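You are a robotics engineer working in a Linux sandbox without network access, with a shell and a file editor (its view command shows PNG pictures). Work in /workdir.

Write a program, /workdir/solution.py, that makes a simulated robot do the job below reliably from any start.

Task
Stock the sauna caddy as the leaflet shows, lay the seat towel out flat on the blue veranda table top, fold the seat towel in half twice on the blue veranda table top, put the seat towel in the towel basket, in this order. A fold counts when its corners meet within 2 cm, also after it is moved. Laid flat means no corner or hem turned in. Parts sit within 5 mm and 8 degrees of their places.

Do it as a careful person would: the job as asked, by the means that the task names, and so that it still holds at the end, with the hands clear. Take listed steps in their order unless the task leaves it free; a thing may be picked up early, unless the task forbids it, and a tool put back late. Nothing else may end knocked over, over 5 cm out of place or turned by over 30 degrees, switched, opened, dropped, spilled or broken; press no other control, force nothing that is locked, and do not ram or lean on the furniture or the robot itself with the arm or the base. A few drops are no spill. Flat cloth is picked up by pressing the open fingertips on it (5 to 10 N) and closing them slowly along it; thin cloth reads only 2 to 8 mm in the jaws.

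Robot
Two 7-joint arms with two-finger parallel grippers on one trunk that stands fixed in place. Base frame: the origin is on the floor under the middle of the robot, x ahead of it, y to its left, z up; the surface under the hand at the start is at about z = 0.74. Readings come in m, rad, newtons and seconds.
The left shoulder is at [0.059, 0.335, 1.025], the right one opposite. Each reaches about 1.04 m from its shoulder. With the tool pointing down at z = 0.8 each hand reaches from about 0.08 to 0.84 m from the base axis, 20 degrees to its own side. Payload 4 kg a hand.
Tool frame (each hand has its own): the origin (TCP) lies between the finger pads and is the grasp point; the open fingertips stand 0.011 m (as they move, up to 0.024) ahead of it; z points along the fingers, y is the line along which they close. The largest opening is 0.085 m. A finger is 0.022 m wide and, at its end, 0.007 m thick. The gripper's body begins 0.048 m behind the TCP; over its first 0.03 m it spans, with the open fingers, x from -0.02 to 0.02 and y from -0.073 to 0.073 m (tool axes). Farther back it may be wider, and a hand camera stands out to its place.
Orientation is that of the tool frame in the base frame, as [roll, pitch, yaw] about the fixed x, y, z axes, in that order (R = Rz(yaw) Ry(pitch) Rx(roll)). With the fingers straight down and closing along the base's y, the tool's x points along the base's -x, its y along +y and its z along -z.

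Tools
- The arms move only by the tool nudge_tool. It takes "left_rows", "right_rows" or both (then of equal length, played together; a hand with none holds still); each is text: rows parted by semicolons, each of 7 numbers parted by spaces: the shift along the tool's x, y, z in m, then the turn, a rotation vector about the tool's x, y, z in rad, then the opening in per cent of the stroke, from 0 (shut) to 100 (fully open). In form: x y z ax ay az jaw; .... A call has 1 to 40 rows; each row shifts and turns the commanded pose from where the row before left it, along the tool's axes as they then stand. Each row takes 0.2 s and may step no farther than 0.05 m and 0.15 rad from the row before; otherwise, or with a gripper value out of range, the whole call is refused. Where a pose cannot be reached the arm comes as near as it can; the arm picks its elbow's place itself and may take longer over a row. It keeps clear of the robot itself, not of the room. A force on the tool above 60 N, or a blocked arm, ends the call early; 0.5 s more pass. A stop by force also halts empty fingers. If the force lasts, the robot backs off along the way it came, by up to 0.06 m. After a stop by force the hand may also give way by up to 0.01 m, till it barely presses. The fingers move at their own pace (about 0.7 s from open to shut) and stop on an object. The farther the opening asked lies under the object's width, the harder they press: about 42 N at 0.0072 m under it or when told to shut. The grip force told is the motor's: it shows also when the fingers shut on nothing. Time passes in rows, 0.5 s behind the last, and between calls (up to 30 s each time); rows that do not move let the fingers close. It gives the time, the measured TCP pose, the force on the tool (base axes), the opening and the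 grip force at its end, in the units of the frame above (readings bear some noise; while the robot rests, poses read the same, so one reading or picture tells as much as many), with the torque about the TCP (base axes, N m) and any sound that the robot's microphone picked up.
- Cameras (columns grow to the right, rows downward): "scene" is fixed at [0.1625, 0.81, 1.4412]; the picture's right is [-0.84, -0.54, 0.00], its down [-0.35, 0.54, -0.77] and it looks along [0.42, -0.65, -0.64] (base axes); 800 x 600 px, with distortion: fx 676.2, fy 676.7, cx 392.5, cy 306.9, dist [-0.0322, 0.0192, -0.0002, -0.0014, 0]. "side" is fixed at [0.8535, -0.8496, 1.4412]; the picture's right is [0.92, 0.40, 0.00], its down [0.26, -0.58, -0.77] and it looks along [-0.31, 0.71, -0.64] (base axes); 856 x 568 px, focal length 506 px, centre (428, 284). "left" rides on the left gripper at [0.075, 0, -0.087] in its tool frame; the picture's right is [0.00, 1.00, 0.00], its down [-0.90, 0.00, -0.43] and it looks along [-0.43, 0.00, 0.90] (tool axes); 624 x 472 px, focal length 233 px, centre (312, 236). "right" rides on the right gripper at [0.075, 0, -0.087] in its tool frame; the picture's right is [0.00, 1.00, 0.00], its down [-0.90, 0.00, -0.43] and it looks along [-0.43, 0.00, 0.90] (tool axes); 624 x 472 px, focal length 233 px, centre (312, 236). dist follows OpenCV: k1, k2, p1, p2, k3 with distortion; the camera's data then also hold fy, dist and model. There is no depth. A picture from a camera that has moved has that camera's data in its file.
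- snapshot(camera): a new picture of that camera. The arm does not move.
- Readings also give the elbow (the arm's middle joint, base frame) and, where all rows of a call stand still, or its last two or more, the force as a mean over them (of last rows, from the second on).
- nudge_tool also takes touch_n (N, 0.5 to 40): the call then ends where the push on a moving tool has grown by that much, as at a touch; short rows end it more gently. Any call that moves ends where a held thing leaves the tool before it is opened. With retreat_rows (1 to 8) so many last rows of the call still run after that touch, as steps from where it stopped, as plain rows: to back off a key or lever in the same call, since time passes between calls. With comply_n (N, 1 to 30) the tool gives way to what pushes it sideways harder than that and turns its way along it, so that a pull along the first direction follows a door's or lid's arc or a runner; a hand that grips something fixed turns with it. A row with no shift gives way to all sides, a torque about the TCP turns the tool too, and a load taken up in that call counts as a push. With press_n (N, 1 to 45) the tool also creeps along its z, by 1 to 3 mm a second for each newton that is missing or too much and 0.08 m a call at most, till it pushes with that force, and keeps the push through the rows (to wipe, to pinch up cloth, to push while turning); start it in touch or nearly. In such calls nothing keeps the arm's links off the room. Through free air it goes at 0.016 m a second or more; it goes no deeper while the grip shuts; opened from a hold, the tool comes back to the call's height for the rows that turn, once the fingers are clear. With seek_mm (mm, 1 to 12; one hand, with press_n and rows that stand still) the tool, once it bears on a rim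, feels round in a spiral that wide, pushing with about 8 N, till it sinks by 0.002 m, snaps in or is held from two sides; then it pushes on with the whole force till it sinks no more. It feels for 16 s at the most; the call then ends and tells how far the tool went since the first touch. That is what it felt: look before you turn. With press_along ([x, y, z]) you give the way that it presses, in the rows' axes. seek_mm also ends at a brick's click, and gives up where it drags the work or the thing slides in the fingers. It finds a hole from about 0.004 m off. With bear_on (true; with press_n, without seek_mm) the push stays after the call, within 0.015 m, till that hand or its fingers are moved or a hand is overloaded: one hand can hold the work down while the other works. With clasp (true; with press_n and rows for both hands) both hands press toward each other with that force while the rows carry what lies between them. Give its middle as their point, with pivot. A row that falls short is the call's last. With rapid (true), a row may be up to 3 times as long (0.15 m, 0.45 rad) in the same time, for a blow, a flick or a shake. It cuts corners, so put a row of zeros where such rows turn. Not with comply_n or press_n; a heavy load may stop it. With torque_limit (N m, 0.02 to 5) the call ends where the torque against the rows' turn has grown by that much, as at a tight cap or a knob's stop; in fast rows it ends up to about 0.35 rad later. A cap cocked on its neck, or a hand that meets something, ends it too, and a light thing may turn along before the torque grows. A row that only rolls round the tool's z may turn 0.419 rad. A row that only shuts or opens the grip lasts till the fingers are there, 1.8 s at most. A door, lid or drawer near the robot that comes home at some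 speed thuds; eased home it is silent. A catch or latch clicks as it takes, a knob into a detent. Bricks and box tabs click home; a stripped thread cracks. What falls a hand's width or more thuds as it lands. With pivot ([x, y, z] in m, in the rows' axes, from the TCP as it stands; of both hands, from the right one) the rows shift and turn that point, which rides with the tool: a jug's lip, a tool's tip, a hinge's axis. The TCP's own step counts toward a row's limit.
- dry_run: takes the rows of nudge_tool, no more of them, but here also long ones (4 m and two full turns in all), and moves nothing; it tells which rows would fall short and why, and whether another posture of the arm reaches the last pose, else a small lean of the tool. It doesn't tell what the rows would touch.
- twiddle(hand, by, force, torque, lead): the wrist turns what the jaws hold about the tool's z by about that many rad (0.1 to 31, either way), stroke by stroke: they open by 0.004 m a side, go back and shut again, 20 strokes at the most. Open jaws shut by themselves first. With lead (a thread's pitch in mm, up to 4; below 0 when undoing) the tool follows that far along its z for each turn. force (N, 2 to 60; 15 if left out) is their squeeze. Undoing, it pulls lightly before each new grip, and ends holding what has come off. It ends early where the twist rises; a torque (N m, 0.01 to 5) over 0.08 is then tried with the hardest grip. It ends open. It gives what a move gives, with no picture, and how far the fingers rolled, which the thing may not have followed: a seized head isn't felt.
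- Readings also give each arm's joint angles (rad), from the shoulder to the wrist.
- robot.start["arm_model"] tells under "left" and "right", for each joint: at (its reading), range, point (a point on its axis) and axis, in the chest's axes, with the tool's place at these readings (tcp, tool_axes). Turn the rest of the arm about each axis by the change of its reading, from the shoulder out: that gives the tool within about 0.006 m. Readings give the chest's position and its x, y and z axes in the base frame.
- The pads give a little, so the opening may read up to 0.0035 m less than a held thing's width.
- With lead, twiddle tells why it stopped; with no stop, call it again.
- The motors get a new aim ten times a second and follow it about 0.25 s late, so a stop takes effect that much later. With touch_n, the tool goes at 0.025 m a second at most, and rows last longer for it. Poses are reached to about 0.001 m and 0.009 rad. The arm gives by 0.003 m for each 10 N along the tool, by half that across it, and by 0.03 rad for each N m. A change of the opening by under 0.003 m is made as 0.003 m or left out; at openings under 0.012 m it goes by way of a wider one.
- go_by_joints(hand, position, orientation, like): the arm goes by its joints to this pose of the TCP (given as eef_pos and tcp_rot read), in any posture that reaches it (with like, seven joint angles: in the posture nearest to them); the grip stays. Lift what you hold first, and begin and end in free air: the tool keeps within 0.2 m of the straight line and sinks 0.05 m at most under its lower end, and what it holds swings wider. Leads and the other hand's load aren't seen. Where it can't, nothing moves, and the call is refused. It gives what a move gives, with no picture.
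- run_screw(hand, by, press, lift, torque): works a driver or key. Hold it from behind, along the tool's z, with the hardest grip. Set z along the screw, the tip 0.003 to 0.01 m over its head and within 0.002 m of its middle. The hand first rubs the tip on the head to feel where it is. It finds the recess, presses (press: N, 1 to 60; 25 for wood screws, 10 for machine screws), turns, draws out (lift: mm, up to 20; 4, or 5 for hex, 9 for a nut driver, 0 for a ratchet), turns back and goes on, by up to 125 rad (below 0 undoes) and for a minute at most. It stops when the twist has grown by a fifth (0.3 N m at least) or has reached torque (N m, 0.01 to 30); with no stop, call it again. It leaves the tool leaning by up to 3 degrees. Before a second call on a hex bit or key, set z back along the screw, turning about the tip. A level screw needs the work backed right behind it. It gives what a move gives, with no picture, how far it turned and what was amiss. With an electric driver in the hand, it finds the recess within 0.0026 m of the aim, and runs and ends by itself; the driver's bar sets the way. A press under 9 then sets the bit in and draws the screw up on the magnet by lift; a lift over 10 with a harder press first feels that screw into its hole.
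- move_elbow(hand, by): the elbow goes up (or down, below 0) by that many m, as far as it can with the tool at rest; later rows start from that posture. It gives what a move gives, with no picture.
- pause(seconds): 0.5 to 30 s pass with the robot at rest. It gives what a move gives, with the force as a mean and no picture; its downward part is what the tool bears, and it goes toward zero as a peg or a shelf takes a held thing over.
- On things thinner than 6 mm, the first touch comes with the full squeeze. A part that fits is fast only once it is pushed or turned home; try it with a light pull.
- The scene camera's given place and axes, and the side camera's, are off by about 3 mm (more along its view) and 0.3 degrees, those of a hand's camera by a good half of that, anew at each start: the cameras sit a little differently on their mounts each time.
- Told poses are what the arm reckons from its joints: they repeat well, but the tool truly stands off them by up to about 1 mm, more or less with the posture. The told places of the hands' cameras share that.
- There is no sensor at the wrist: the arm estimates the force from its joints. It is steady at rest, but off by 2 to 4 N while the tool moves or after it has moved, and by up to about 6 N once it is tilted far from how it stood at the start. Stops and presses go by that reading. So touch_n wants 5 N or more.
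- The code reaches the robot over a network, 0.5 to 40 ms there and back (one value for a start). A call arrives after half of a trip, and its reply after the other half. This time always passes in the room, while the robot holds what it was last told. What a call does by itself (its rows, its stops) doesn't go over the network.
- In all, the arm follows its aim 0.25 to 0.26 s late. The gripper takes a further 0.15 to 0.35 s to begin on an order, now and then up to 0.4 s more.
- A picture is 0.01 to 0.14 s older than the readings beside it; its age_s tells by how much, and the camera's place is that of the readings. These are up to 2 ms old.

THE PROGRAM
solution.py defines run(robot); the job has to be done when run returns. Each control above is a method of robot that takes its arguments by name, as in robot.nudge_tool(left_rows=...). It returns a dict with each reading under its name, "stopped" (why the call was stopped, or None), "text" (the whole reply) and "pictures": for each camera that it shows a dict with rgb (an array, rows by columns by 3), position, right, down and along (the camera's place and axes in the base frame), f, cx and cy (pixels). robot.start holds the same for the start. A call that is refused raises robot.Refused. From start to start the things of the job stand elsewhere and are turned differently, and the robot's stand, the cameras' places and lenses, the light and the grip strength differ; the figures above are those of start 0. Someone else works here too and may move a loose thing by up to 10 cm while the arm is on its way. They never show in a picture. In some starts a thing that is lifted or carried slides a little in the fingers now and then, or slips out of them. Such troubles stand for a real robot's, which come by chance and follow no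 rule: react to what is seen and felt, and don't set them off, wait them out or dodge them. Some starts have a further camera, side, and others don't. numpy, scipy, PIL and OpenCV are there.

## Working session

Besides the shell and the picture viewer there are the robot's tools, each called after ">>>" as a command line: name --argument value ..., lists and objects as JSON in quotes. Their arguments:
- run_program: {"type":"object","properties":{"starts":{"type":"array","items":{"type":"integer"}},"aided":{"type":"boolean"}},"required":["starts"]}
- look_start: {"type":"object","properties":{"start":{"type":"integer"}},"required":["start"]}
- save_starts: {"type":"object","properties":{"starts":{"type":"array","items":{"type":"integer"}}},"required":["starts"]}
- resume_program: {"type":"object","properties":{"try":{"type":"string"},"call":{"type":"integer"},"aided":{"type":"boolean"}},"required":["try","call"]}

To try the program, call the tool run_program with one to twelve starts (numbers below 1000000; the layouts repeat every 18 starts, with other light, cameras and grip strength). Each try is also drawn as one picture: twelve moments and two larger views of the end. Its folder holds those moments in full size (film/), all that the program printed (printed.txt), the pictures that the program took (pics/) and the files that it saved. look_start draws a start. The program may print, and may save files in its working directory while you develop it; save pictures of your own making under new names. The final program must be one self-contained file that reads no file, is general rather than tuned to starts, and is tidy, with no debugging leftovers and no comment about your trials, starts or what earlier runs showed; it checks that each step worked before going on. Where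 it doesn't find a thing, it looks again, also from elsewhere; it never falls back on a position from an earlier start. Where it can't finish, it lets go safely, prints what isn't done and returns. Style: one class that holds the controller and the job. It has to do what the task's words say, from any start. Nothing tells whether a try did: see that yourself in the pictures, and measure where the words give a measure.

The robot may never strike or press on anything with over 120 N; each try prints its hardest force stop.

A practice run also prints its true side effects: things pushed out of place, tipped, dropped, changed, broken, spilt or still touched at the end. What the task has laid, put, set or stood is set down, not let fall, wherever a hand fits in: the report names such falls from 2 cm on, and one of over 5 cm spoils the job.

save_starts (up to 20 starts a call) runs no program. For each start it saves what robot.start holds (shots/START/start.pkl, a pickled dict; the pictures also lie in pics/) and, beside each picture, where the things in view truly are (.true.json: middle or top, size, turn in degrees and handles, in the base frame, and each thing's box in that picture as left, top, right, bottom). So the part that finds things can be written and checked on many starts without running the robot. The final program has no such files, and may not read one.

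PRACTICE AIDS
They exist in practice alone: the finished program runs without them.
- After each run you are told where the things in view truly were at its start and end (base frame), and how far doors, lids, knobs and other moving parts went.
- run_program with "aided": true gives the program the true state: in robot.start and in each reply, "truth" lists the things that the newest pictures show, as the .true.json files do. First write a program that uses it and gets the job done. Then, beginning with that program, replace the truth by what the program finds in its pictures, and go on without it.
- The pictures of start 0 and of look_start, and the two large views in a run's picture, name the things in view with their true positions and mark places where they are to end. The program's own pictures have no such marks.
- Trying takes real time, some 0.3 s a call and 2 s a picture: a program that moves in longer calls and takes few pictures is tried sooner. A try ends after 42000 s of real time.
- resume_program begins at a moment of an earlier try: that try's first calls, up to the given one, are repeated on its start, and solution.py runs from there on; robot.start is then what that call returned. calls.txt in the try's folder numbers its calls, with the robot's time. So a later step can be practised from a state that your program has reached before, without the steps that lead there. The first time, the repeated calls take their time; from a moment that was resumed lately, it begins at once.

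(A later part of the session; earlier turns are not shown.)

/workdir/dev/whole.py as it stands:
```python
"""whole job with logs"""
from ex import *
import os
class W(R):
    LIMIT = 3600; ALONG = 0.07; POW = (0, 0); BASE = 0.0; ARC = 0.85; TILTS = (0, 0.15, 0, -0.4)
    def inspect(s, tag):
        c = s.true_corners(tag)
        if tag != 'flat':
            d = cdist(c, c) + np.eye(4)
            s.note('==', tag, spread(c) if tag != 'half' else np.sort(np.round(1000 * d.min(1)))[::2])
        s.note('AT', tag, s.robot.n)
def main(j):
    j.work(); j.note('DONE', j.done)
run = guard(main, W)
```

```bash
cd /workdir && python3 dev/story.py 113
```

```text
113_start54 r3708 v42:.27 heap R k .31 k .32 k .40 v51:.52 far v54:.66 # side v57:.97(8) FIRST v60:.48^25 <17,18> v61:.48^25 far v64:.48 heap k .38 v70:.66 near v73:.96(19) FIRST v76:.47^26 <9,9> SECOND R[-1/-1] e1.4 b13 v83:.45^26 L[-2/-2] e1.4 b49 v92:.23^36 <59> STOW slide v94:.24^36 <58> e3.6 tow v97:.28^33 <55> v98:.28^33 heap k v101:.19 heap k .37 k .42 v108:.44 heap R k .37 k .38
113_start55 r1149 v42:.27 heap R k .34 k .40 v48:.73 # side v51:.98(13) SMOOTH v57:.98(9) FIRST # v58:.98(9) FIRST # v59:.98(9) FIRST # v60:.98(9) FIRST # v61:.98(9) FIRST # v62:.98(9) FIRST # DONE2
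113_start56 r2015 v42:.27 heap k .40 v47:.25 heap k .41 v51:.49 heap k .44 v55:.48 heap k .50 v59:.27 heap k .40 v63:.45 near v66:.92(53) flip DONE1
113_start57 r3717 v42:.27 heap k .38 v46:.35 heap k .49 v50:.55 # side v53:.54 side v56:.79 near v59:.91(99) far v62:.99(8) FIRST v65:.49^21 <10,22> v66:.49^21 far v69:.48 near v72:.44 far v75:.47 heap k .39 v79:.5 far v82:.55 far v85:.61 far v88:.69 heap k .47 v92:.51 near v95:.85 far v98:.91(109) near v101:.93(47) side v104:.96(32) SMOOTH v110:.96(19) FIRST v113:.5^15 <8,10> SECOND L[6/-2] e2.2 b14 v120:.5^21
113_start58 r1282 v42:.27 heap k .39 v46:.52 # side v49:.98(10) SMOOTH v55:.98(9) FIRST v58:.5^18 <5,27> SECOND R[2/12] e1.6 b72 v67:.25^29 <193> STOW slide v69:.26^24 <194> e4.4 tow v72:.27^28 <199> DONE5
113_start59 r2590 v42:.27 heap k .43 v46:.36 # side v49:.35 # R k .44 v53:.34 # k .36 k .46 v59:.52 # k .41 v64:.47 # side v67:.75 near v70:.95(18) SMOOTH v77:.96(14) FIRST v80:.5^14 <6,8> SECOND L[7/-1] e2.3 b96 v89:.25^27 <84> STOW slide v91:.26^22 <84> e4.0 tow v94:.26^32 <80> slide v96:.26^32 <87> DONE5
113_start62 r3678 v42:.27 heap k .42 v46:.3 heap k .50 v50:.52 # k SLIP .45 v55:.48 side v58:.77 near v61:.84 far v64:.95(91) side v67:.92(69) far v70:.94(110) side v73:.99(4) SMOOTH SLIP v79:.99(5) FIRST v82:.49^13 <5,7> SECOND L[6/0] e2.5 b56 v91:.26^15 <12> STOW slide v93:.26^15 <11> e4.3 tow v96:.28^23 <30> v97:.28^23 heap k .41 v101:.47 heap k .36 k .42 v108:.51 heap k .38 v112:.49 heap k .35
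113_start63 r1601 v42:.27 heap k .27 k .42 v49:.52 near v52:.98(16) SMOOTH v58:.98(9) FIRST v61:.52^17 <12,20> SECOND L[0/-2] e2.5 b52 v70:.26^33 <56> STOW slide v72:.26^33 <55> e3.9 tow v75:.25^45 <47> DONE5
113_start65 r3719 v42:.27 heap k .35 k .40 v48:.56 near v51:.54 heap k .37 v55:.51 heap k .33 k .32 k .46 v63:.24 heap k .36 k .42 v69:.34 heap k .50 v73:.52 side v76:.5 # side v79:.5 side v82:.66 heap k .36 k .38 v89:.68 far v92:.9 near v95:.95(69) far v98:.97(17) FIRST v101:.51^19 <7,22> SECOND
113_start67 r1527 v42:.27 heap k .42 v46:.41 near v49:.78 far v52:.98(11) SMOOTH v58:.98(10) FIRST v61:.5^10 <6,8> SECOND L[4/-2] e2.0 b65 v70:.26^30 <26> STOW slide v72:.26^29 <24> e3.6 tow v75:.27^21 <22> DONE5
113_start68 r1541 SLIP setback v48:.27 heap k .35 R k .41 v54:.85 near v57:.99(14) SMOOTH v63:.99(14) FIRST v66:.5^27 <15,26> SECOND L[1/-2] e2.5 b106 v75:.25^34 <36> STOW slide v77:.26^33 <35> e3.9 tow v80:.26^34 <45> DONE5
113_start71 r474 SLIP setback setback setback setback setback setback setback setback setback setback DONE0
```

```bash
cd /workdir && ls && ls dev && cat solution.py && wc -l dev/core.py dev/whole.py
```

```text
dev
lg.sh
pics
runs
shots
solution.py
start0
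v
__pycache__
air.py
al.py
av.py
both.py
by.py
c1.py
c2.py
cc.py
core.py
core_012.py
core_032.py
core_037.py
core_040.py
core_051.py
core_053.py
core_078.py
core_083.py
core_084.py
core_089.py
core_092.py
core_093.py
core_094.py
core_100.py
core_103.py
corn.py
count.txt
cp.py
crop.py
devjob.py
edl.py
ex.py
f2.py
fake.py
geo.py
hp.py
hp2.py
hv.py
ir1.py
ir10.py
ir11.py
ir12.py
ir13.py
ir14.py
ir15.py
ir16.py
ir17.py
ir18.py
ir2.py
ir3.py
ir4.py
ir5.py
ir6.py
ir7.py
ir8.py
ir9.py
j1.py
j2.py
last.py
layouts.pkl
lays.py
lg
lg.py
lib0.py
mb.py
mont.py
o2.py
part.py
pk.py
ps.py
rd.py
res.py
rounds.py
sc.py
sc2.py
sidev.py
sim
st.py
story.py
sw.py
t.py
t1.py
t10.py
t11.py
t12.py
t13.py
t14.py
t15.py
t16.py
t17.py
t18.py
t19.py
t2.py
t3.py
t4.py
t5.py
t6.py
t7.py
t8.py
t9.py
ti.py
top.py
tw1.py
tw2.py
tw3.py
variants.txt
whole.py
wv.py
zoom.py
import sys; sys.path.insert(0, '/workdir/dev')
from whole import run
 1692 dev/core.py
   14 dev/whole.py
 1706 total
```

```bash
cd /workdir && cat dev/whole.py && cat dev/j2.py && cat dev/edl.py
```

```text
"""whole job with logs"""
from ex import *
import os
class W(R):
    LIMIT = 3600; ALONG = 0.07; POW = (0, 0); BASE = 0.0; ARC = 0.85; TILTS = (0, 0.15, 0, -0.4)
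    def inspect(s, tag):
        c = s.true_corners(tag)
        if tag != 'flat':
            d = cdist(c, c) + np.eye(4)
            s.note('==', tag, spread(c) if tag != 'half' else np.sort(np.round(1000 * d.min(1)))[::2])
        s.note('AT', tag, s.robot.n)
def main(j):
    j.work(); j.note('DONE', j.done)
run = guard(main, W)
"""steps from a resumed state"""
from whole import *
def main(j):
    k = counter(); v = VARIANTS[k % len(VARIANTS)]
    j.restore(v['FROM']); j.__dict__.update(v); j.note('VAR', v); corners = None
    for step in v['DO'].split():
        if corners is None and step != 'flat':
            j.park(*SIDE); cloth = j.see_towel(j.site)
            corners = j.lies_as(cloth, dict(again=HALF, stow=QUARTER).get(step, TOWEL), 0.06, 0.06)
        if step in ('flip', 'far', 'near', 'side'): j.spread(cloth, 0, step); corners = None
        if step == 'smooth': j.smooth(cloth, corners, 0.0); corners = None
        if step == 'look': corners = None
        if step in ('flat', 'once', 'again'):
            corners = j.lay_flat() if step == 'flat' else getattr(j, 'fold_' + step)(corners)
            if corners is None: return
        if step == 'stow': j.note('STOWED', j.stow(corners))
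VARIANTS = eval(open('/workdir/dev/variants.txt').read())
run = guard(main, W)
s=open('/workdir/dev/core.py').read()
def rep(a,b,n=1):
    global s
    assert s.count(a)>=1,a
    assert n is None or s.count(a)==n,(a,s.count(a))
    s=s.replace(a,b)
def cut(a,b,new):
    global s
    i=s.index(a); j=s.index(b,i); s=s[:i]+new+s[j:]
def save():
    compile(s,'core','exec'); open('/workdir/dev/core.py','w').write(s)
```

```bash
cd /workdir && sed -n 1,590p dev/core.py
```

```text
"""Stock the sauna caddy, then spread the seat towel, fold it twice and put it in its basket."""
import re
from collections import namedtuple
from itertools import product

import cv2
import numpy as np
from scipy.optimize import least_squares
from scipy.spatial.distance import cdist
from scipy.spatial.transform import Rotation

STEPS = ("stock the caddy", "lay the towel flat", "fold it once", "fold it again", "put it in the basket")
TABLE = 0.74
STROKE = 0.085
UP = np.array([0.0, 0.0, 1.0])
SIDE = {"left": 1.0, "right": -1.0}
OTHER = {"left": "right", "right": "left"}
SHOULDER = {"left": np.array([0.06, 0.335, 1.025]), "right": np.array([0.06, -0.335, 1.025])}
UPPER_ARM, FOREARM = 0.421, 0.314
POSTURE = [-0.2, 0.35, -0.5, 1.45, 0.2, 1.4, 2.4]

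# A hand's pose. At yaw 0 the fingers close along y and the camera is on the robot's side;
# pitch leans the fingers away from the camera, roll leans them to the left.
Pose = namedtuple("Pose", "x y z yaw pitch roll gap", defaults=(0.0, 0.0, STROKE))

# Where both hands hold the towel: their middle, the fingertips' height over the table, the direction
# from the right hand to the left one, their distance, and how far the fingers lean forward across that line.
Hold = namedtuple("Hold", "x y lift angle span tilt", defaults=(0.0,))

# A round part: its outline as (radius, height) from the foot up, the colour of each stretch of the
# outline and of the top, the height of the fingertips on it, and its hole in the caddy's axes.
Part = namedtuple("Part", "name outline colours tips hole")
CAN = ((0.024, 0), (0.0265, 0.004), (0.0265, 0.083), (0.024, 0.092))
BOTTLE = ((0.017, 0), (0.017, 0.033), (0.017, 0.055), (0.017, 0.063), (0.0105, 0.074), (0.0115, 0.077), (0.0115, 0.09))
POT = ((0.0205, 0), (0.0205, 0.04), (0.021, 0.041), (0.021, 0.052))
SOAP = ((0.022, 0), (0.023, 0.002), (0.023, 0.034), (0.0215, 0.036))
BRUSH = ((0.0225, 0), (0.0225, 0.015), (0.024, 0.017), (0.024, 0.03), (0.011, 0.037), (0.011, 0.052),
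         (0.0155, 0.054), (0.0155, 0.062), (0.012, 0.066))
PARTS = (  # in the leaflet's order
    Part("first can", CAN, (None, "red", None, "metal"), 0.05, (-0.035, 0.12)),
    Part("second can", CAN, (None, "red", None, "metal"), 0.05, (0.035, 0.12)),
    Part("green bottle", BOTTLE, ("green", None, "green", "green", None, "black", "black"), 0.036, (0.035, 0.043)),
    Part("brown bottle", BOTTLE, ("brown", None, "brown", "brown", None, "black", "black"), 0.036, (-0.035, 0.043)),
    Part("balm pot", POT, ("white", None, "blue", "blue"), 0.026, (0.035, -0.034)),
    Part("grey bottle", BOTTLE, ("grey", None, "grey", "grey", None, "black", "black"), 0.036, (-0.035, -0.034)),
    Part("soap", SOAP, (None, "yellow", None, "yellow"), 0.0215, (-0.035, -0.111)),
    Part("brush", BRUSH, (None,) + ("wood",) * 8, 0.0215, (0.035, -0.111)),
)
CADDY_SIZE = (0.144, 0.32)
CADDY_TOP = TABLE + 0.022
CADDY_FLOOR = TABLE + 0.008
HOLE_PLAY = 0.0015
TALLEST = TABLE + 0.1
LEAFLET = (0.181, 0.42, 0.265)  # depth, width and height of the leaning sheet
BASKET = (0.275, 0.225, 0.04)
TABLE_DEPTH = 0.69
CROSSBAR = 0.19  # how far forward the bar reaches on which the arms stand
TOWEL = (0.43, 0.33)
HALF = (0.43, 0.165)
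QUARTER = (0.215, 0.165)
STRIPE_PITCH = 0.068
CELL = 0.0015  # the grain of the towel's maps
LEAN = 0.5  # how far the fingers lean forward as they let a pinch go, so that it unfolds outward
LAYER = 0.0024
LIP = 0.018  # how much of a hem stands between the fingers once it is turned up
PAGE_TURN = np.array([(3, 4), (6, 8), (9, 12), (12, 12), (15, 11.4), (18, 10.8)]) / 1000  # a fingertip's way in and up
# The way of a flap's edge over the crease: how far before the crease, how high, and how the fingers lean.
SWING = ((0.186, 0.026, 0.03), (0.161, 0.068, 0.08), (0.119, 0.111, 0.08), (0.068, 0.146, 0.04), (0.019, 0.165, 0.0),
         (-0.013, 0.167, -0.07), (-0.061, 0.149, -0.17), (-0.113, 0.117, -0.27), (-0.156, 0.075, -0.3))
PIN = 0.072  # how far inside a tip the cloth is pinned for ironing
SKIM = 0.004  # how far over the cloth the ironing finger passes
FLAT = 0.01  # how much a flat towel's outline may lack at a corner
PATIENCE = 1500  # seconds after which the towel is not opened anew
SQUARE = np.array([(-0.5, -0.5), (0.5, -0.5), (0.5, 0.5), (-0.5, 0.5)])

# Cloth as seen from above: its outline (counter-clockwise) and area, a map of its red stripes with the
# place of that map's first cell, and whether the picture's border cuts it.
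Cloth = namedtuple("Cloth", "outline area origin red cut")

# A hem as a polyline with the cloth on its left, the length of cloth that hangs from it, and how whole it looks.
Hem = namedtuple("Hem", "line drop merit")

# The holds of a lay: where the cloth is taken, lifted, drawn down, and left.
Lay = namedtuple("Lay", "grip up down off")

# Colours as the middle and the spread of log(red / green), log(blue / green) and log(brightness).
COLOURS = {
    "table": ((-0.42, 0.26, -0.7), (0.14, 0.09, 0.6)), "black": ((0.06, -0.03, -1.45), (0.14, 0.12, 0.4)),
    "blue": ((-0.42, 0.41, -0.22), (0.15, 0.09, 0.25)), "brown": ((0.37, -0.28, -1.2), (0.14, 0.2, 0.4)),
    "green": ((-0.53, -0.42, -1.1), (0.16, 0.18, 0.45)), "grey": ((-0.02, 0.03, -0.8), (0.09, 0.08, 0.35)),
    "metal": ((0.32, -0.3, -0.55), (0.18, 0.24, 0.35)), "red": ((1.1, 0.27, -0.7), (0.35, 0.16, 0.4)),
    "white": ((0.02, -0.03, -0.45), (0.08, 0.08, 0.45)), "wood": ((0.33, -0.5, -0.3), (0.08, 0.11, 0.4)),
    "yellow": ((0.07, -0.52, -0.2), (0.09, 0.2, 0.3)),
}


def spin(angle):
    """The matrix that turns plane vectors by an angle."""
    c, s = np.cos(angle), np.sin(angle)
    return np.array([[c, -s], [s, c]])


def heading(angle):
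    return np.stack([np.cos(angle), np.sin(angle)], -1)


def bearing(vector):
    return np.arctan2(vector[1], vector[0])


def wrap(angle):
    return (angle + np.pi) % (2 * np.pi) - np.pi


def unit(vectors):
    return vectors / np.maximum(np.linalg.norm(vectors, axis=-1, keepdims=True), 1e-12)


def raised(points, z):
    """Plane points as space points at a height."""
    points = np.asarray(points, float)
    return np.concatenate([points, np.broadcast_to(z, points.shape[:-1])[..., None]], -1)


def tool_axes(pose):
    return Rotation.from_euler("ZYX", [pose.yaw, -pose.pitch, pose.roll]).as_matrix() * [-1, 1, -1]


def row_text(start, poses):
    """The rows that lead a tool from a start (place and axes) through some poses."""
    frames = [start] + [(np.array(pose[:3]), tool_axes(pose)) for pose in poses]
    steps = [np.r_[(place - last_place) @ last_axes, Rotation.from_matrix(last_axes.T @ axes).as_rotvec()]
             for (last_place, last_axes), (place, axes) in zip(frames, frames[1:])]
    return "; ".join(" ".join(f"{value:.5f}" for value in step) + f" {100 * np.clip(pose.gap / STROKE, 0, 1):.1f}"
                     for step, pose in zip(steps, poses))


def tip_reach(gap):
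    """How far the fingertips stand ahead of the grasp point."""
    return np.sqrt(0.057 ** 2 - (max(gap, 0.0) / 2 - 0.005) ** 2) - 0.0325


def hand_boxes(gap):
    """The hand as boxes (low corner, high corner) in the tool's axes; the first six are the fingers."""
    tip, half = tip_reach(gap), max(gap, 0.0) / 2
    finger = [((-0.011, half, tip - 0.042), (0.011, half + 0.015, tip)),
              ((-0.02, half + 0.004, tip - 0.062), (0.02, half + 0.034, tip - 0.04)),
              ((-0.02, 0.0, -0.1), (0.02, 0.058 + half / 3, -0.048))]
    mirrored = [((a[0], -b[1], a[2]), (b[0], -a[1], b[2])) for a, b in finger]
    body = [((-0.058, -0.025, -0.12), (0.0, 0.025, -0.079)), ((-0.04, -0.04, -0.2), (0.04, 0.04, -0.098)),
            ((0.066, -0.016, -0.115), (0.102, 0.016, -0.079)), ((0.0, -0.047, -0.175), (0.082, 0.047, -0.132))]
    return np.array(finger + mirrored + body)


def box_points(boxes, spacing):
    """Points that fill boxes, corners included."""
    clouds = []
    for low, high in boxes:
        ticks = [np.linspace(a, b, 2 + int((b - a) / spacing)) for a, b in zip(low, high)]
        clouds.append(np.stack(np.meshgrid(*ticks), -1).reshape(-1, 3))
    return np.vstack(clouds)


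def radius(part):
    return max(r for r, _ in part.outline)


def height(part):
    return part.outline[-1][1]


def project(view, points):
    """Pixels (column, row) of space points."""
    local = (points - view["origin"]) @ view["axes"].T
    return view["centre"] + view["f"] * local[..., :2] / np.maximum(local[..., 2:], 1e-3)


def on_plane(view, pixels, z):
    """Where the sight lines through pixels meet a level plane."""
    rays = raised((np.asarray(pixels, float) - view["centre"]) / view["f"], 1.0) @ view["axes"]
    return (view["origin"] + rays * (z - view["origin"][2]) / rays[..., 2:])[..., :2]


def sample(image, pixels):
    """An image's values at pixels; zero outside it."""
    flat = np.ascontiguousarray(pixels, np.float32).reshape(-1, 2)
    rows = -(-len(flat) // 1024)
    grid = np.resize(flat, (rows, 1024, 2))
    values = cv2.remap(image, grid, None, cv2.INTER_LINEAR, borderMode=cv2.BORDER_CONSTANT)
    return values.reshape(rows * 1024, -1)[:len(flat)].reshape(pixels.shape[:-1] + image.shape[2:])


def plane_grid(low, high, cell):
    """Plane points whose first index runs along x and whose second along y."""
    return np.stack(np.meshgrid(np.arange(low[0], high[0], cell), np.arange(low[1], high[1], cell), indexing="ij"), -1)


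def remounted(view, mount):
    """The view with its camera shifted and turned on its mount."""
    told_origin, told_axes = view["told"]
    return dict(view, origin=told_origin + mount[:3] @ told_axes,
                axes=Rotation.from_rotvec(mount[3:]).as_matrix() @ told_axes)


def image_normals(view, points, tangents):
    """Pixels of points on an edge, and the edge's normals in the picture."""
    pixels = project(view, points)
    along = unit(project(view, points + 1e-4 * tangents) - pixels)
    return pixels, along[:, ::-1] * [-1, 1]


def caddy_edges():
    """Points on the edges of the caddy's top, and tangents that have the wood on their left."""
    points, tangents = [], []
    corners = np.array([(-1, -1), (1, -1), (1, 1), (-1, 1)]) * CADDY_SIZE / 2
    for a, b in zip(corners, np.roll(corners, -1, 0)):
        shares = np.linspace(0.04, 0.96, int(np.linalg.norm(b - a) / 0.008))[:, None]
        points.append(a + shares * (b - a))
        tangents.append(unit(b - a) + 0 * shares)
    angles = np.linspace(0, 2 * np.pi, 24, endpoint=False)
    for part in PARTS:
        points.append(part.hole + (radius(part) + HOLE_PLAY) * heading(angles))
        tangents.append(heading(angles - np.pi / 2))
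    return np.vstack(points), np.vstack(tangents)


def placed(frame, points):
    """Points given in the axes of a frame (x, y, yaw), in the base frame."""
    return frame[:2] + np.asarray(points) @ spin(frame[2]).T


def within(frame, points):
    """Points of the base frame in the axes of a frame."""
    return (np.asarray(points) - frame[:2]) @ spin(frame[2])


def part_contour(part, foot, axis, eye):
    """The edges of a part that show from an eye point: points and tangents."""
    r, h = np.array(part.outline).T
    toward = eye - foot
    across = toward - axis * (toward @ axis)
    u = unit(across + 1e-9 * np.cross(axis, [0.3, 0.5, 0.8]))
    v = np.cross(axis, u)
    points, tangents = [], []
    angles = np.linspace(0, 2 * np.pi, 40, endpoint=False)[:, None]
    ring, round_ring = np.cos(angles) * u + np.sin(angles) * v, np.cos(angles) * v - np.sin(angles) * u
    slopes = np.arctan2(np.diff(r), np.diff(h))
    for i in range(len(r)):
        if i in (0, len(r) - 1) or slopes[i - 1] - slopes[i] > 0.2:
            points.append(foot + h[i] * axis + r[i] * ring)
            tangents.append(round_ring)
    for i in np.flatnonzero((np.abs(slopes) < 0.05) & (np.diff(h) > 0.005)):
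        if np.linalg.norm(across) > r[i]:
            graze = np.arccos(r[i] / np.linalg.norm(across))
            levels = np.arange(h[i] + 0.002, h[i + 1], 0.004)[:, None]
            for angle in (graze, -graze):
                points.append(foot + levels * axis + r[i] * (np.cos(angle) * u + np.sin(angle) * v))
                tangents.append(axis + 0 * levels)
    points, tangents = np.vstack(points), np.vstack(tangents)
    sight = points[:, None] - foot + np.linspace(0.001, 0.1, 50)[:, None] * unit(eye - points)[:, None]
    level = sight @ axis
    spread = np.linalg.norm(sight - level[..., None] * axis, axis=-1)
    shown = ~np.any(spread < np.interp(level, h, r, left=0, right=0) - 0.0004, axis=1)
    return points[shown], tangents[shown]


def likeness(view, colour):
    """How much each pixel looks like a colour rather than like the table or anything else (0 to 1)."""
    def density(name):
        middle, spread = np.float32(COLOURS[name])
        return np.exp(-0.5 * np.sum(((view["tint"] - middle) / spread) ** 2, axis=-1))

    if colour not in view:
        view[colour] = density(colour) / (density(colour) + (colour != "table") * density("table") + 0.05)
    return view[colour]


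def part_skin(part):
    """Spots on a part: colour, radius, angle from the viewer's side, height, outward and upward normal."""
    spots = [(part.colours[-1], 0.65 * part.outline[-1][0], angle, height(part), 0.0, 1.0) for angle in range(6)]
    for (r0, h0), (r1, h1), colour in zip(part.outline, part.outline[1:], part.colours):
        length = np.hypot(r1 - r0, h1 - h0)
        for share in ((0.5,) if length < 0.02 else (0.2, 0.5, 0.8)) if colour else ():
            spots += [(colour, r0 + share * (r1 - r0), angle, h0 + share * (h1 - h0), (h1 - h0) / length, (r0 - r1) / length)
                      for angle in (-0.8, 0.0, 0.8)]
    return spots


def colour_match(views, part, feet):
    """How well the pictures show a part's colours where it would stand on each of the feet (0 to 1)."""
    total, weights = 0.0, 0.0
    for view in views:
        toward = view["origin"] - feet
        azimuth, toward = np.arctan2(toward[..., 1], toward[..., 0]), unit(toward)
        for colour, r, angle, h, outward, upward in part_skin(part):
            out = heading(azimuth + angle)
            pixels = project(view, feet + raised(r * out, h))
            facing = np.maximum(np.sum(raised(outward * out, upward) * toward, axis=-1) - 0.15, 0)
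            weight = facing * sample(view["free"], pixels) * (0.3 if colour in ("black", "metal") else 1.0)
            weight = weight * (sample(view["rgb"], pixels).min(-1) < 0.8)  # glare tells nothing
            total, weights = total + weight * sample(likeness(view, colour), pixels), weights + weight
    return (total + 0.3) / (weights + 1.0)


def ring_match(views, part, grid, cell):
    """How well the pictures show a part's top and widest rim as circles round each point of a grid."""
    total, weights = 0.0, 0.0
    for r, h in {part.outline[-1], max(part.outline)}:
        patch = plane_grid((-20 * cell,) * 2, (20.5 * cell,) * 2, cell)
        ring = np.exp(-0.5 * ((np.linalg.norm(patch, axis=-1) - r) / (0.6 * cell)) ** 2)
        ring, double = np.float32(ring / ring.sum()), np.float32(2 * np.arctan2(patch[..., 1], patch[..., 0]))
        for view in views:
            pixels = project(view, raised(grid, TABLE + h))
            gx, gy = np.gradient(sample(view["soft"], pixels), axis=(0, 1))
            free = sample(view["free"], pixels)
            scale = free / (np.sum(gx * gx + gy * gy, axis=-1) + 0.03 ** 2)
            total = total + (cv2.filter2D(scale * np.sum(gx * gx - gy * gy, axis=-1), -1, ring * np.cos(double))
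                             + cv2.filter2D(scale * np.sum(2 * gx * gy, axis=-1), -1, ring * np.sin(double)))
            weights = weights + cv2.filter2D(free, -1, ring)
    return total / (weights + 1.0)


def peaks(image, count, spacing):
    """Indices of an image's highest local maxima."""
    image = np.float32(image)
    found = np.argwhere(image == cv2.dilate(image, np.ones((2 * spacing + 1,) * 2, np.uint8)))
    return tuple(found[np.argsort(-image[tuple(found.T)])[:count]].T)


def edge_support(view, points, tangents, shifts):
    """How much of an outline, moved by each of the shifts, lies on the picture's edges, and how much is in view."""
    _, normals = image_normals(view, points, tangents)
    pixels = project(view, points + shifts[:, None])
    gx, gy = sample(view["gx"], pixels), sample(view["gy"], pixels)
    across = np.linalg.norm(gx * normals[:, :1] + gy * normals[:, 1:], axis=-1)
    along = np.linalg.norm(gx * normals[:, 1:] - gy * normals[:, :1], axis=-1)
    strength = np.maximum(across - along, 0)
    free = sample(view["free"], pixels)
    return np.mean(free * strength / (strength + 0.04), axis=1), free.mean(1)


def locate_part(views, part, foot, span):
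    """Lay an upright part's outline on the pictures' edges, up to a span from a foot. Returns foot and support."""
    for reach, cell in ((span, max(span / 12, 0.001)), (max(span / 10, 0.001), 0.00025)):
        shifts = raised(plane_grid((-reach, -reach), (reach + cell / 2,) * 2, cell).reshape(-1, 2), 0.0)
        on_edges, in_view = np.sum([edge_support(view, *part_contour(part, foot, UP, view["origin"]), shifts)
                                    for view in views], axis=0)
        support = on_edges / np.maximum(in_view, 0.4 * len(views))
        foot = foot + shifts[np.argmax(support)]
    return foot, support.max()


def rim(corners, count):
    """Points along a flat outline's sides, away from its corners, and directions that lead inward."""
    points, inward = [], []
    for a, b, c in zip(corners, np.roll(corners, -1, 0), np.roll(corners, -2, 0)):
        shares = np.linspace(0.12, 0.88, count)[:, None]
        points.append(a + shares * (b - a))
        inward.append(unit(c - b) + 0 * shares)
    return np.vstack(points), np.vstack(inward)


def fit_outline(views, shade, corners, low, high):
    """The frame (x, y, yaw) between two bounds in which a light rectangle stands out best, and how well."""
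    points, inward = rim(np.array(corners), 6)
    images = [shade(view["soft"]) for view in views]
    for cell in (0.012, 0.004, 0.0015):
        shifts = raised(plane_grid(low, high, cell).reshape(-1, 1, 2), 0.0)
        best = (-1.0, None)
        for yaw in np.arange(low[2], high[2], 5 * cell):
            turn = Rotation.from_rotvec(yaw * UP).as_matrix()
            total, weights = 0.0, 0.0
            for view, image in zip(views, images):
                inner, outer = (project(view, shifts + (points + way * (cell + 0.001) * inward) @ turn.T) for way in (1, -1))
                free = sample(view["free"], inner) * sample(view["free"], outer)
                total = total + np.sum(free * np.tanh(10 * (sample(image, inner) - sample(image, outer))), axis=1)
                weights = weights + free.sum(1)
            merit = total / (weights + 3.0 * len(views))
            if merit.max() > best[0]:
                best = merit.max(), np.r_[shifts[np.argmax(merit), 0, :2], yaw]
        low, high = (best[1] + way * cell * np.array([1.2, 1.2, 6]) for way in (-1, 1))
    return best[1], best[0]


def find_leaflet(views):
    depth, width, top = LEAFLET
    corners = [(0, -width / 2, TABLE), (depth, -width / 2, TABLE + top), (depth, width / 2, TABLE + top), (0, width / 2, TABLE)]
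    return fit_outline(views, lambda soft: soft.min(-1), corners, (0.5, -0.1, -0.4), (0.95, 0.7, 0.4))


def find_basket(views, low=(0.3, -0.65, -0.8), high=(0.8, -0.1, 0.8)):
    corners = np.array([(-0.5, -0.5, 1), (0.5, -0.5, 1), (0.5, 0.5, 1), (-0.5, 0.5, 1)]) * BASKET + TABLE * UP
    return fit_outline(views, lambda soft: soft[..., 0] - 0.5 * soft[..., 2], corners, low, high)


def warmth(view, grid, z=TABLE + 0.003):
    """For the points of a level grid: log(red / blue), log(red / green), red, and whether they are in view."""
    pixels = project(view, raised(grid, z))
    red, green, blue = np.moveaxis(np.log(sample(view["rgb"], pixels) + 0.02), -1, 0)
    return cv2.GaussianBlur(red - blue, (0, 0), 0.8), red - green, np.exp(red), sample(view["free"], pixels) > 0.5


def table_front(view):
    """The x of the table's front edge, or None if too little of it shows."""
    grid = plane_grid((0.1, -0.4), (0.7, 0.4), 0.003)
    warm, _, _, shown = warmth(view, grid)
    blue = cv2.morphologyEx(np.uint8(shown & (warm < np.percentile(warm[shown], 8) + 0.3)), cv2.MORPH_OPEN, np.ones((9, 9)))
    first = blue.argmax(0)
    edge = grid[first[(first > 3) & shown[first - 3, np.arange(len(first))]], 0, 0]
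    return np.percentile(edge, 30) if len(edge) > 40 else None


def map_cloth(view, grid, clear):
    """The largest red-striped thing that lies on the clear part of the blue table, or None."""
    warm, redness, light, shown = warmth(view, grid)
    clear = clear & shown
    table = np.percentile(warm[clear], 20) if clear.any() else 0.0
    other = clear & (warm > table + 0.35)
    if other.sum() < 3000:
        return None
    lit = light > 0.38 * np.percentile(light[other], 95)  # the table is warm too where it lies in deep shadow
    mask = np.uint8(clear & lit & (warm > 0.4 * table + 0.6 * np.median(warm[other & lit])))
    mask = cv2.morphologyEx(cv2.morphologyEx(mask, cv2.MORPH_CLOSE, np.ones((3, 3))), cv2.MORPH_OPEN, np.ones((2, 2)))
    stripes = redness > np.median(redness[other & lit]) + 0.35
    contours = cv2.findContours(mask, cv2.RETR_EXTERNAL, cv2.CHAIN_APPROX_NONE)[0]
    for contour in sorted(contours, key=cv2.contourArea, reverse=True)[:3]:
        mask = cv2.drawContours(np.zeros_like(mask), [contour], 0, 1, cv2.FILLED)
        if np.sum(mask & stripes) > 100:
            return Cloth(grid[0, 0] + contour[:, 0, ::-1] * CELL, mask.sum() * CELL ** 2, grid[0, 0],
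                         np.float32(mask & stripes), np.any(cv2.dilate(mask, np.ones((7, 7))) & ~shown))
    return None


def spaced(outline, step):
    """A closed outline's points at equal steps."""
    closed = np.vstack([outline, outline[:1]])
    way = np.r_[0, np.cumsum(np.linalg.norm(np.diff(closed, axis=0), axis=1))]
    ticks = np.arange(0, way[-1], step)
    return np.stack([np.interp(ticks, way, column) for column in closed.T], -1)


def vertices(outline, play):
    """The corners of the polygon that follows an outline within some play."""
    return cv2.approxPolyDP(np.float32(outline), play, True)[:, 0].astype(float)


def leftward(vector):
    return unit(vector)[..., ::-1] * [-1, 1]


def red_along(cloth, line, depths):
    """For points along a polyline with the cloth on its left: whether red lies at any of some depths inside."""
    length = np.linalg.norm(np.diff(line, axis=0), axis=1).sum()
    probes = spaced(line, 0.002)[:int(length / 0.002) + 1, None] + np.array(depths)[:, None] * leftward(line[-1] - line[0])
    return sample(cloth.red, ((probes - cloth.origin) / CELL)[..., ::-1]).max(1) > 0.5


def leg(cloth, point, reach):
    """The way from a point of the outline to the one that lies a reach farther along it (or back, below 0)."""
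    onward = np.roll(cloth.outline, -np.linalg.norm(cloth.outline - point, axis=1).argmin(), 0)[::int(np.sign(reach))]
    return onward[np.argmax(np.linalg.norm(onward - point, axis=1) > abs(reach))] - point


def bluntness(cloth, point, reaches):
    """How far the outline is from a square corner with straight legs at a point (rad)."""
    ahead, behind = (np.array([bearing(leg(cloth, point, way * reach)) for reach in reaches]) for way in (1, -1))
    return np.abs(wrap(behind[:, None] - ahead - np.pi / 2)).max()


def find_hems(cloth):
    """Stretches of the outline that look like hems; the stripes run along the short hems and across the long ones."""
    corners = vertices(cloth.outline, 0.003)
    blunt = np.array([min(bluntness(cloth, corner, (0.025, 0.06)), 1.0) for corner in corners])
    hems = []
    for first in range(len(corners)):
        for count in range(2, min(len(corners), 10) + 1):
            chosen = (first + np.arange(count)) % len(corners)
            line = corners[chosen]
            chord = np.linalg.norm(line[-1] - line[0])
            if not 0.235 < chord < TOWEL[0] + 0.025 or np.any(unit(np.diff(line, axis=0)) @ unit(line[-1] - line[0]) < 0.7):
                continue
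            flaws = 0.15 * blunt[chosen[[0, -1]]].sum() + 2 * np.abs((line - line[0]) @ leftward(line[-1] - line[0])).max()
            lined = red_along(cloth, line, np.arange(0.001, 0.022, 0.002)).mean()
            crossings = 0.002 * np.diff(np.flatnonzero(np.diff(np.int8(red_along(cloth, line, (0.012, 0.014)))) > 0))
            if lined > 0.8 and chord < TOWEL[1] + 0.025:
                hems.append(Hem(line, TOWEL[0], chord / TOWEL[1] - flaws - (1 - lined)))
            elif chord > 0.8 * TOWEL[0] and np.sum(np.abs(crossings - STRIPE_PITCH) < 0.007) >= 4:
                hems.append(Hem(line, TOWEL[1], chord / TOWEL[0] - flaws))
    return hems


def find_corners(cloth):
    """Places where the outline shows one of the towel's own corners, and the way from each into the cloth."""
    found = []
    for point in vertices(cloth.outline, 0.003):
        ahead, behind = leg(cloth, point, 0.035), leg(cloth, point, -0.035)
        lined = [red_along(cloth, point + np.array(line), np.arange(0.001, 0.022, 0.002)).mean()
                 for line in ((0.15 * ahead, ahead), (behind, 0.15 * behind))]
        if bluntness(cloth, point, (0.018, 0.035)) < 0.45 and max(lined) > 0.85 and min(lined) < 0.7:
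            found.append((point, unit(unit(ahead) + unit(behind))))
    return found


def find_tip(cloth, direction):
    """The outline's farthest point in a direction, and the way from there into the cloth."""
    tip = cloth.outline[np.argmax(cloth.outline @ direction)]
    ahead, behind = bearing(leg(cloth, tip, 0.035)), bearing(leg(cloth, tip, -0.035))
    return tip, heading(ahead + (behind - ahead) % (2 * np.pi) / 2)


def fit_sheet(cloth):
    """The four corners of straight sides laid along the outline, and how far the outline strays from them."""
    points = spaced(cloth.outline, 0.003)
    corners = cv2.boxPoints(cv2.minAreaRect(np.float32(points))).astype(float)
    for _ in range(3):
        normals = leftward(np.roll(corners, -1, 0) - corners)
        nearest = np.abs(np.sum((points[:, None] - corners) * normals, axis=-1)).argmin(1)
        if np.bincount(nearest, minlength=4).min() < 5:
            break
        lines = np.array([cv2.fitLine(np.float32(1000 * points[nearest == side]), cv2.DIST_L1, 0, 0.01, 0.01)[:, 0]
                          for side in range(4)])
        normals = leftward(lines[:, :2])
        levels = np.sum(normals * lines[:, 2:], axis=1) / 1000
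        corners = np.array([np.linalg.lstsq(normals[[side - 1, side]], levels[[side - 1, side]], rcond=None)[0]
                            for side in range(4)])
    strays = np.linalg.norm(spaced(corners, 0.002)[:, None] - points, axis=-1)
    return corners, max(strays.min(0).max(), strays.min(1).max())


def edges(corners, way):
    """A sheet's rear and front edge along a way, each from its right end to its left one."""
    pairs = np.split(corners[np.argsort(corners @ way)], 2)
    return np.array([pair[np.argsort(pair @ leftward(way))] for pair in pairs])


def inset(edge, distance):
    """The point of an edge at a distance from its start, or from its end if the distance is below 0."""
    return edge[int(distance < 0)] + distance * unit(edge[1] - edge[0])


def plan_tow(start, way, end, along, least_x):
    """A bent path that brings a towed sheet from pointing one way to pointing along another: points, and the sheet's turns."""
    shares = np.linspace(0, 1, 25)[:, None]
    best = (np.inf, None)
    for reach, slip in product(np.arange(0.0, 0.35, 0.01), np.sign(along @ leftward(way)) * np.arange(0.2, 1.15, 0.1)):
        points = (1 - shares) ** 2 * start + 2 * shares * (1 - shares) * (end - reach * along @ spin(-slip)) + shares ** 2 * end
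        turns = [0.0]
        for step in np.diff(points, axis=0):
            turns.append(turns[-1] + step @ leftward(way @ spin(-turns[-1])) / 0.17)
        miss = wrap(bearing(way) + turns[-1] - bearing(along))
        cost = miss ** 2 + 0.03 * slip ** 2 + 100 * max(0.0, min(least_x, start[0]) - points[:, 0].min()) ** 2
        if cost < best[0]:
            best = cost, (points, turns)
    return best[1]


def hold_between(left, right):
    """The hold whose fingertips are at two points, given as x, y and height over the table."""
    return Hold(*(left + right) / 2, np.pi / 2 + wrap(bearing(left - right) - np.pi / 2), np.linalg.norm(left - right))


def forward(hold):
    return heading(hold.angle - np.pi / 2)


def wrist(pose):
    return pose[:3] - 0.31 * tool_axes(pose)[:, 2]


def forearm(hand, pose):
    """Points along a forearm whose elbow is up."""
    arm = wrist(pose) - SHOULDER[hand]
    span = np.linalg.norm(arm)
    along = min((span ** 2 + UPPER_ARM ** 2 - FOREARM ** 2) / (2 * span), UPPER_ARM)
    elbow = along * unit(arm) + np.sqrt(UPPER_ARM ** 2 - along ** 2) * unit(np.cross(arm, np.cross(UP, arm)))
    return SHOULDER[hand] + np.linspace(elbow, arm, 20)


def shifted(hold, step, rise=0.0):
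    return hold._replace(x=hold.x + step[0], y=hold.y + step[1], lift=hold.lift + rise)


class SaunaJob:
    """The controller of both arms and the job that they do."""

    def __init__(self, robot):
        self.robot = robot
        self.state = robot.start
        self.mount = {hand: np.zeros(6) for hand in SIDE}
        self.goal = {hand: Pose(0, 0, 0, 0.0) for hand in SIDE}
```

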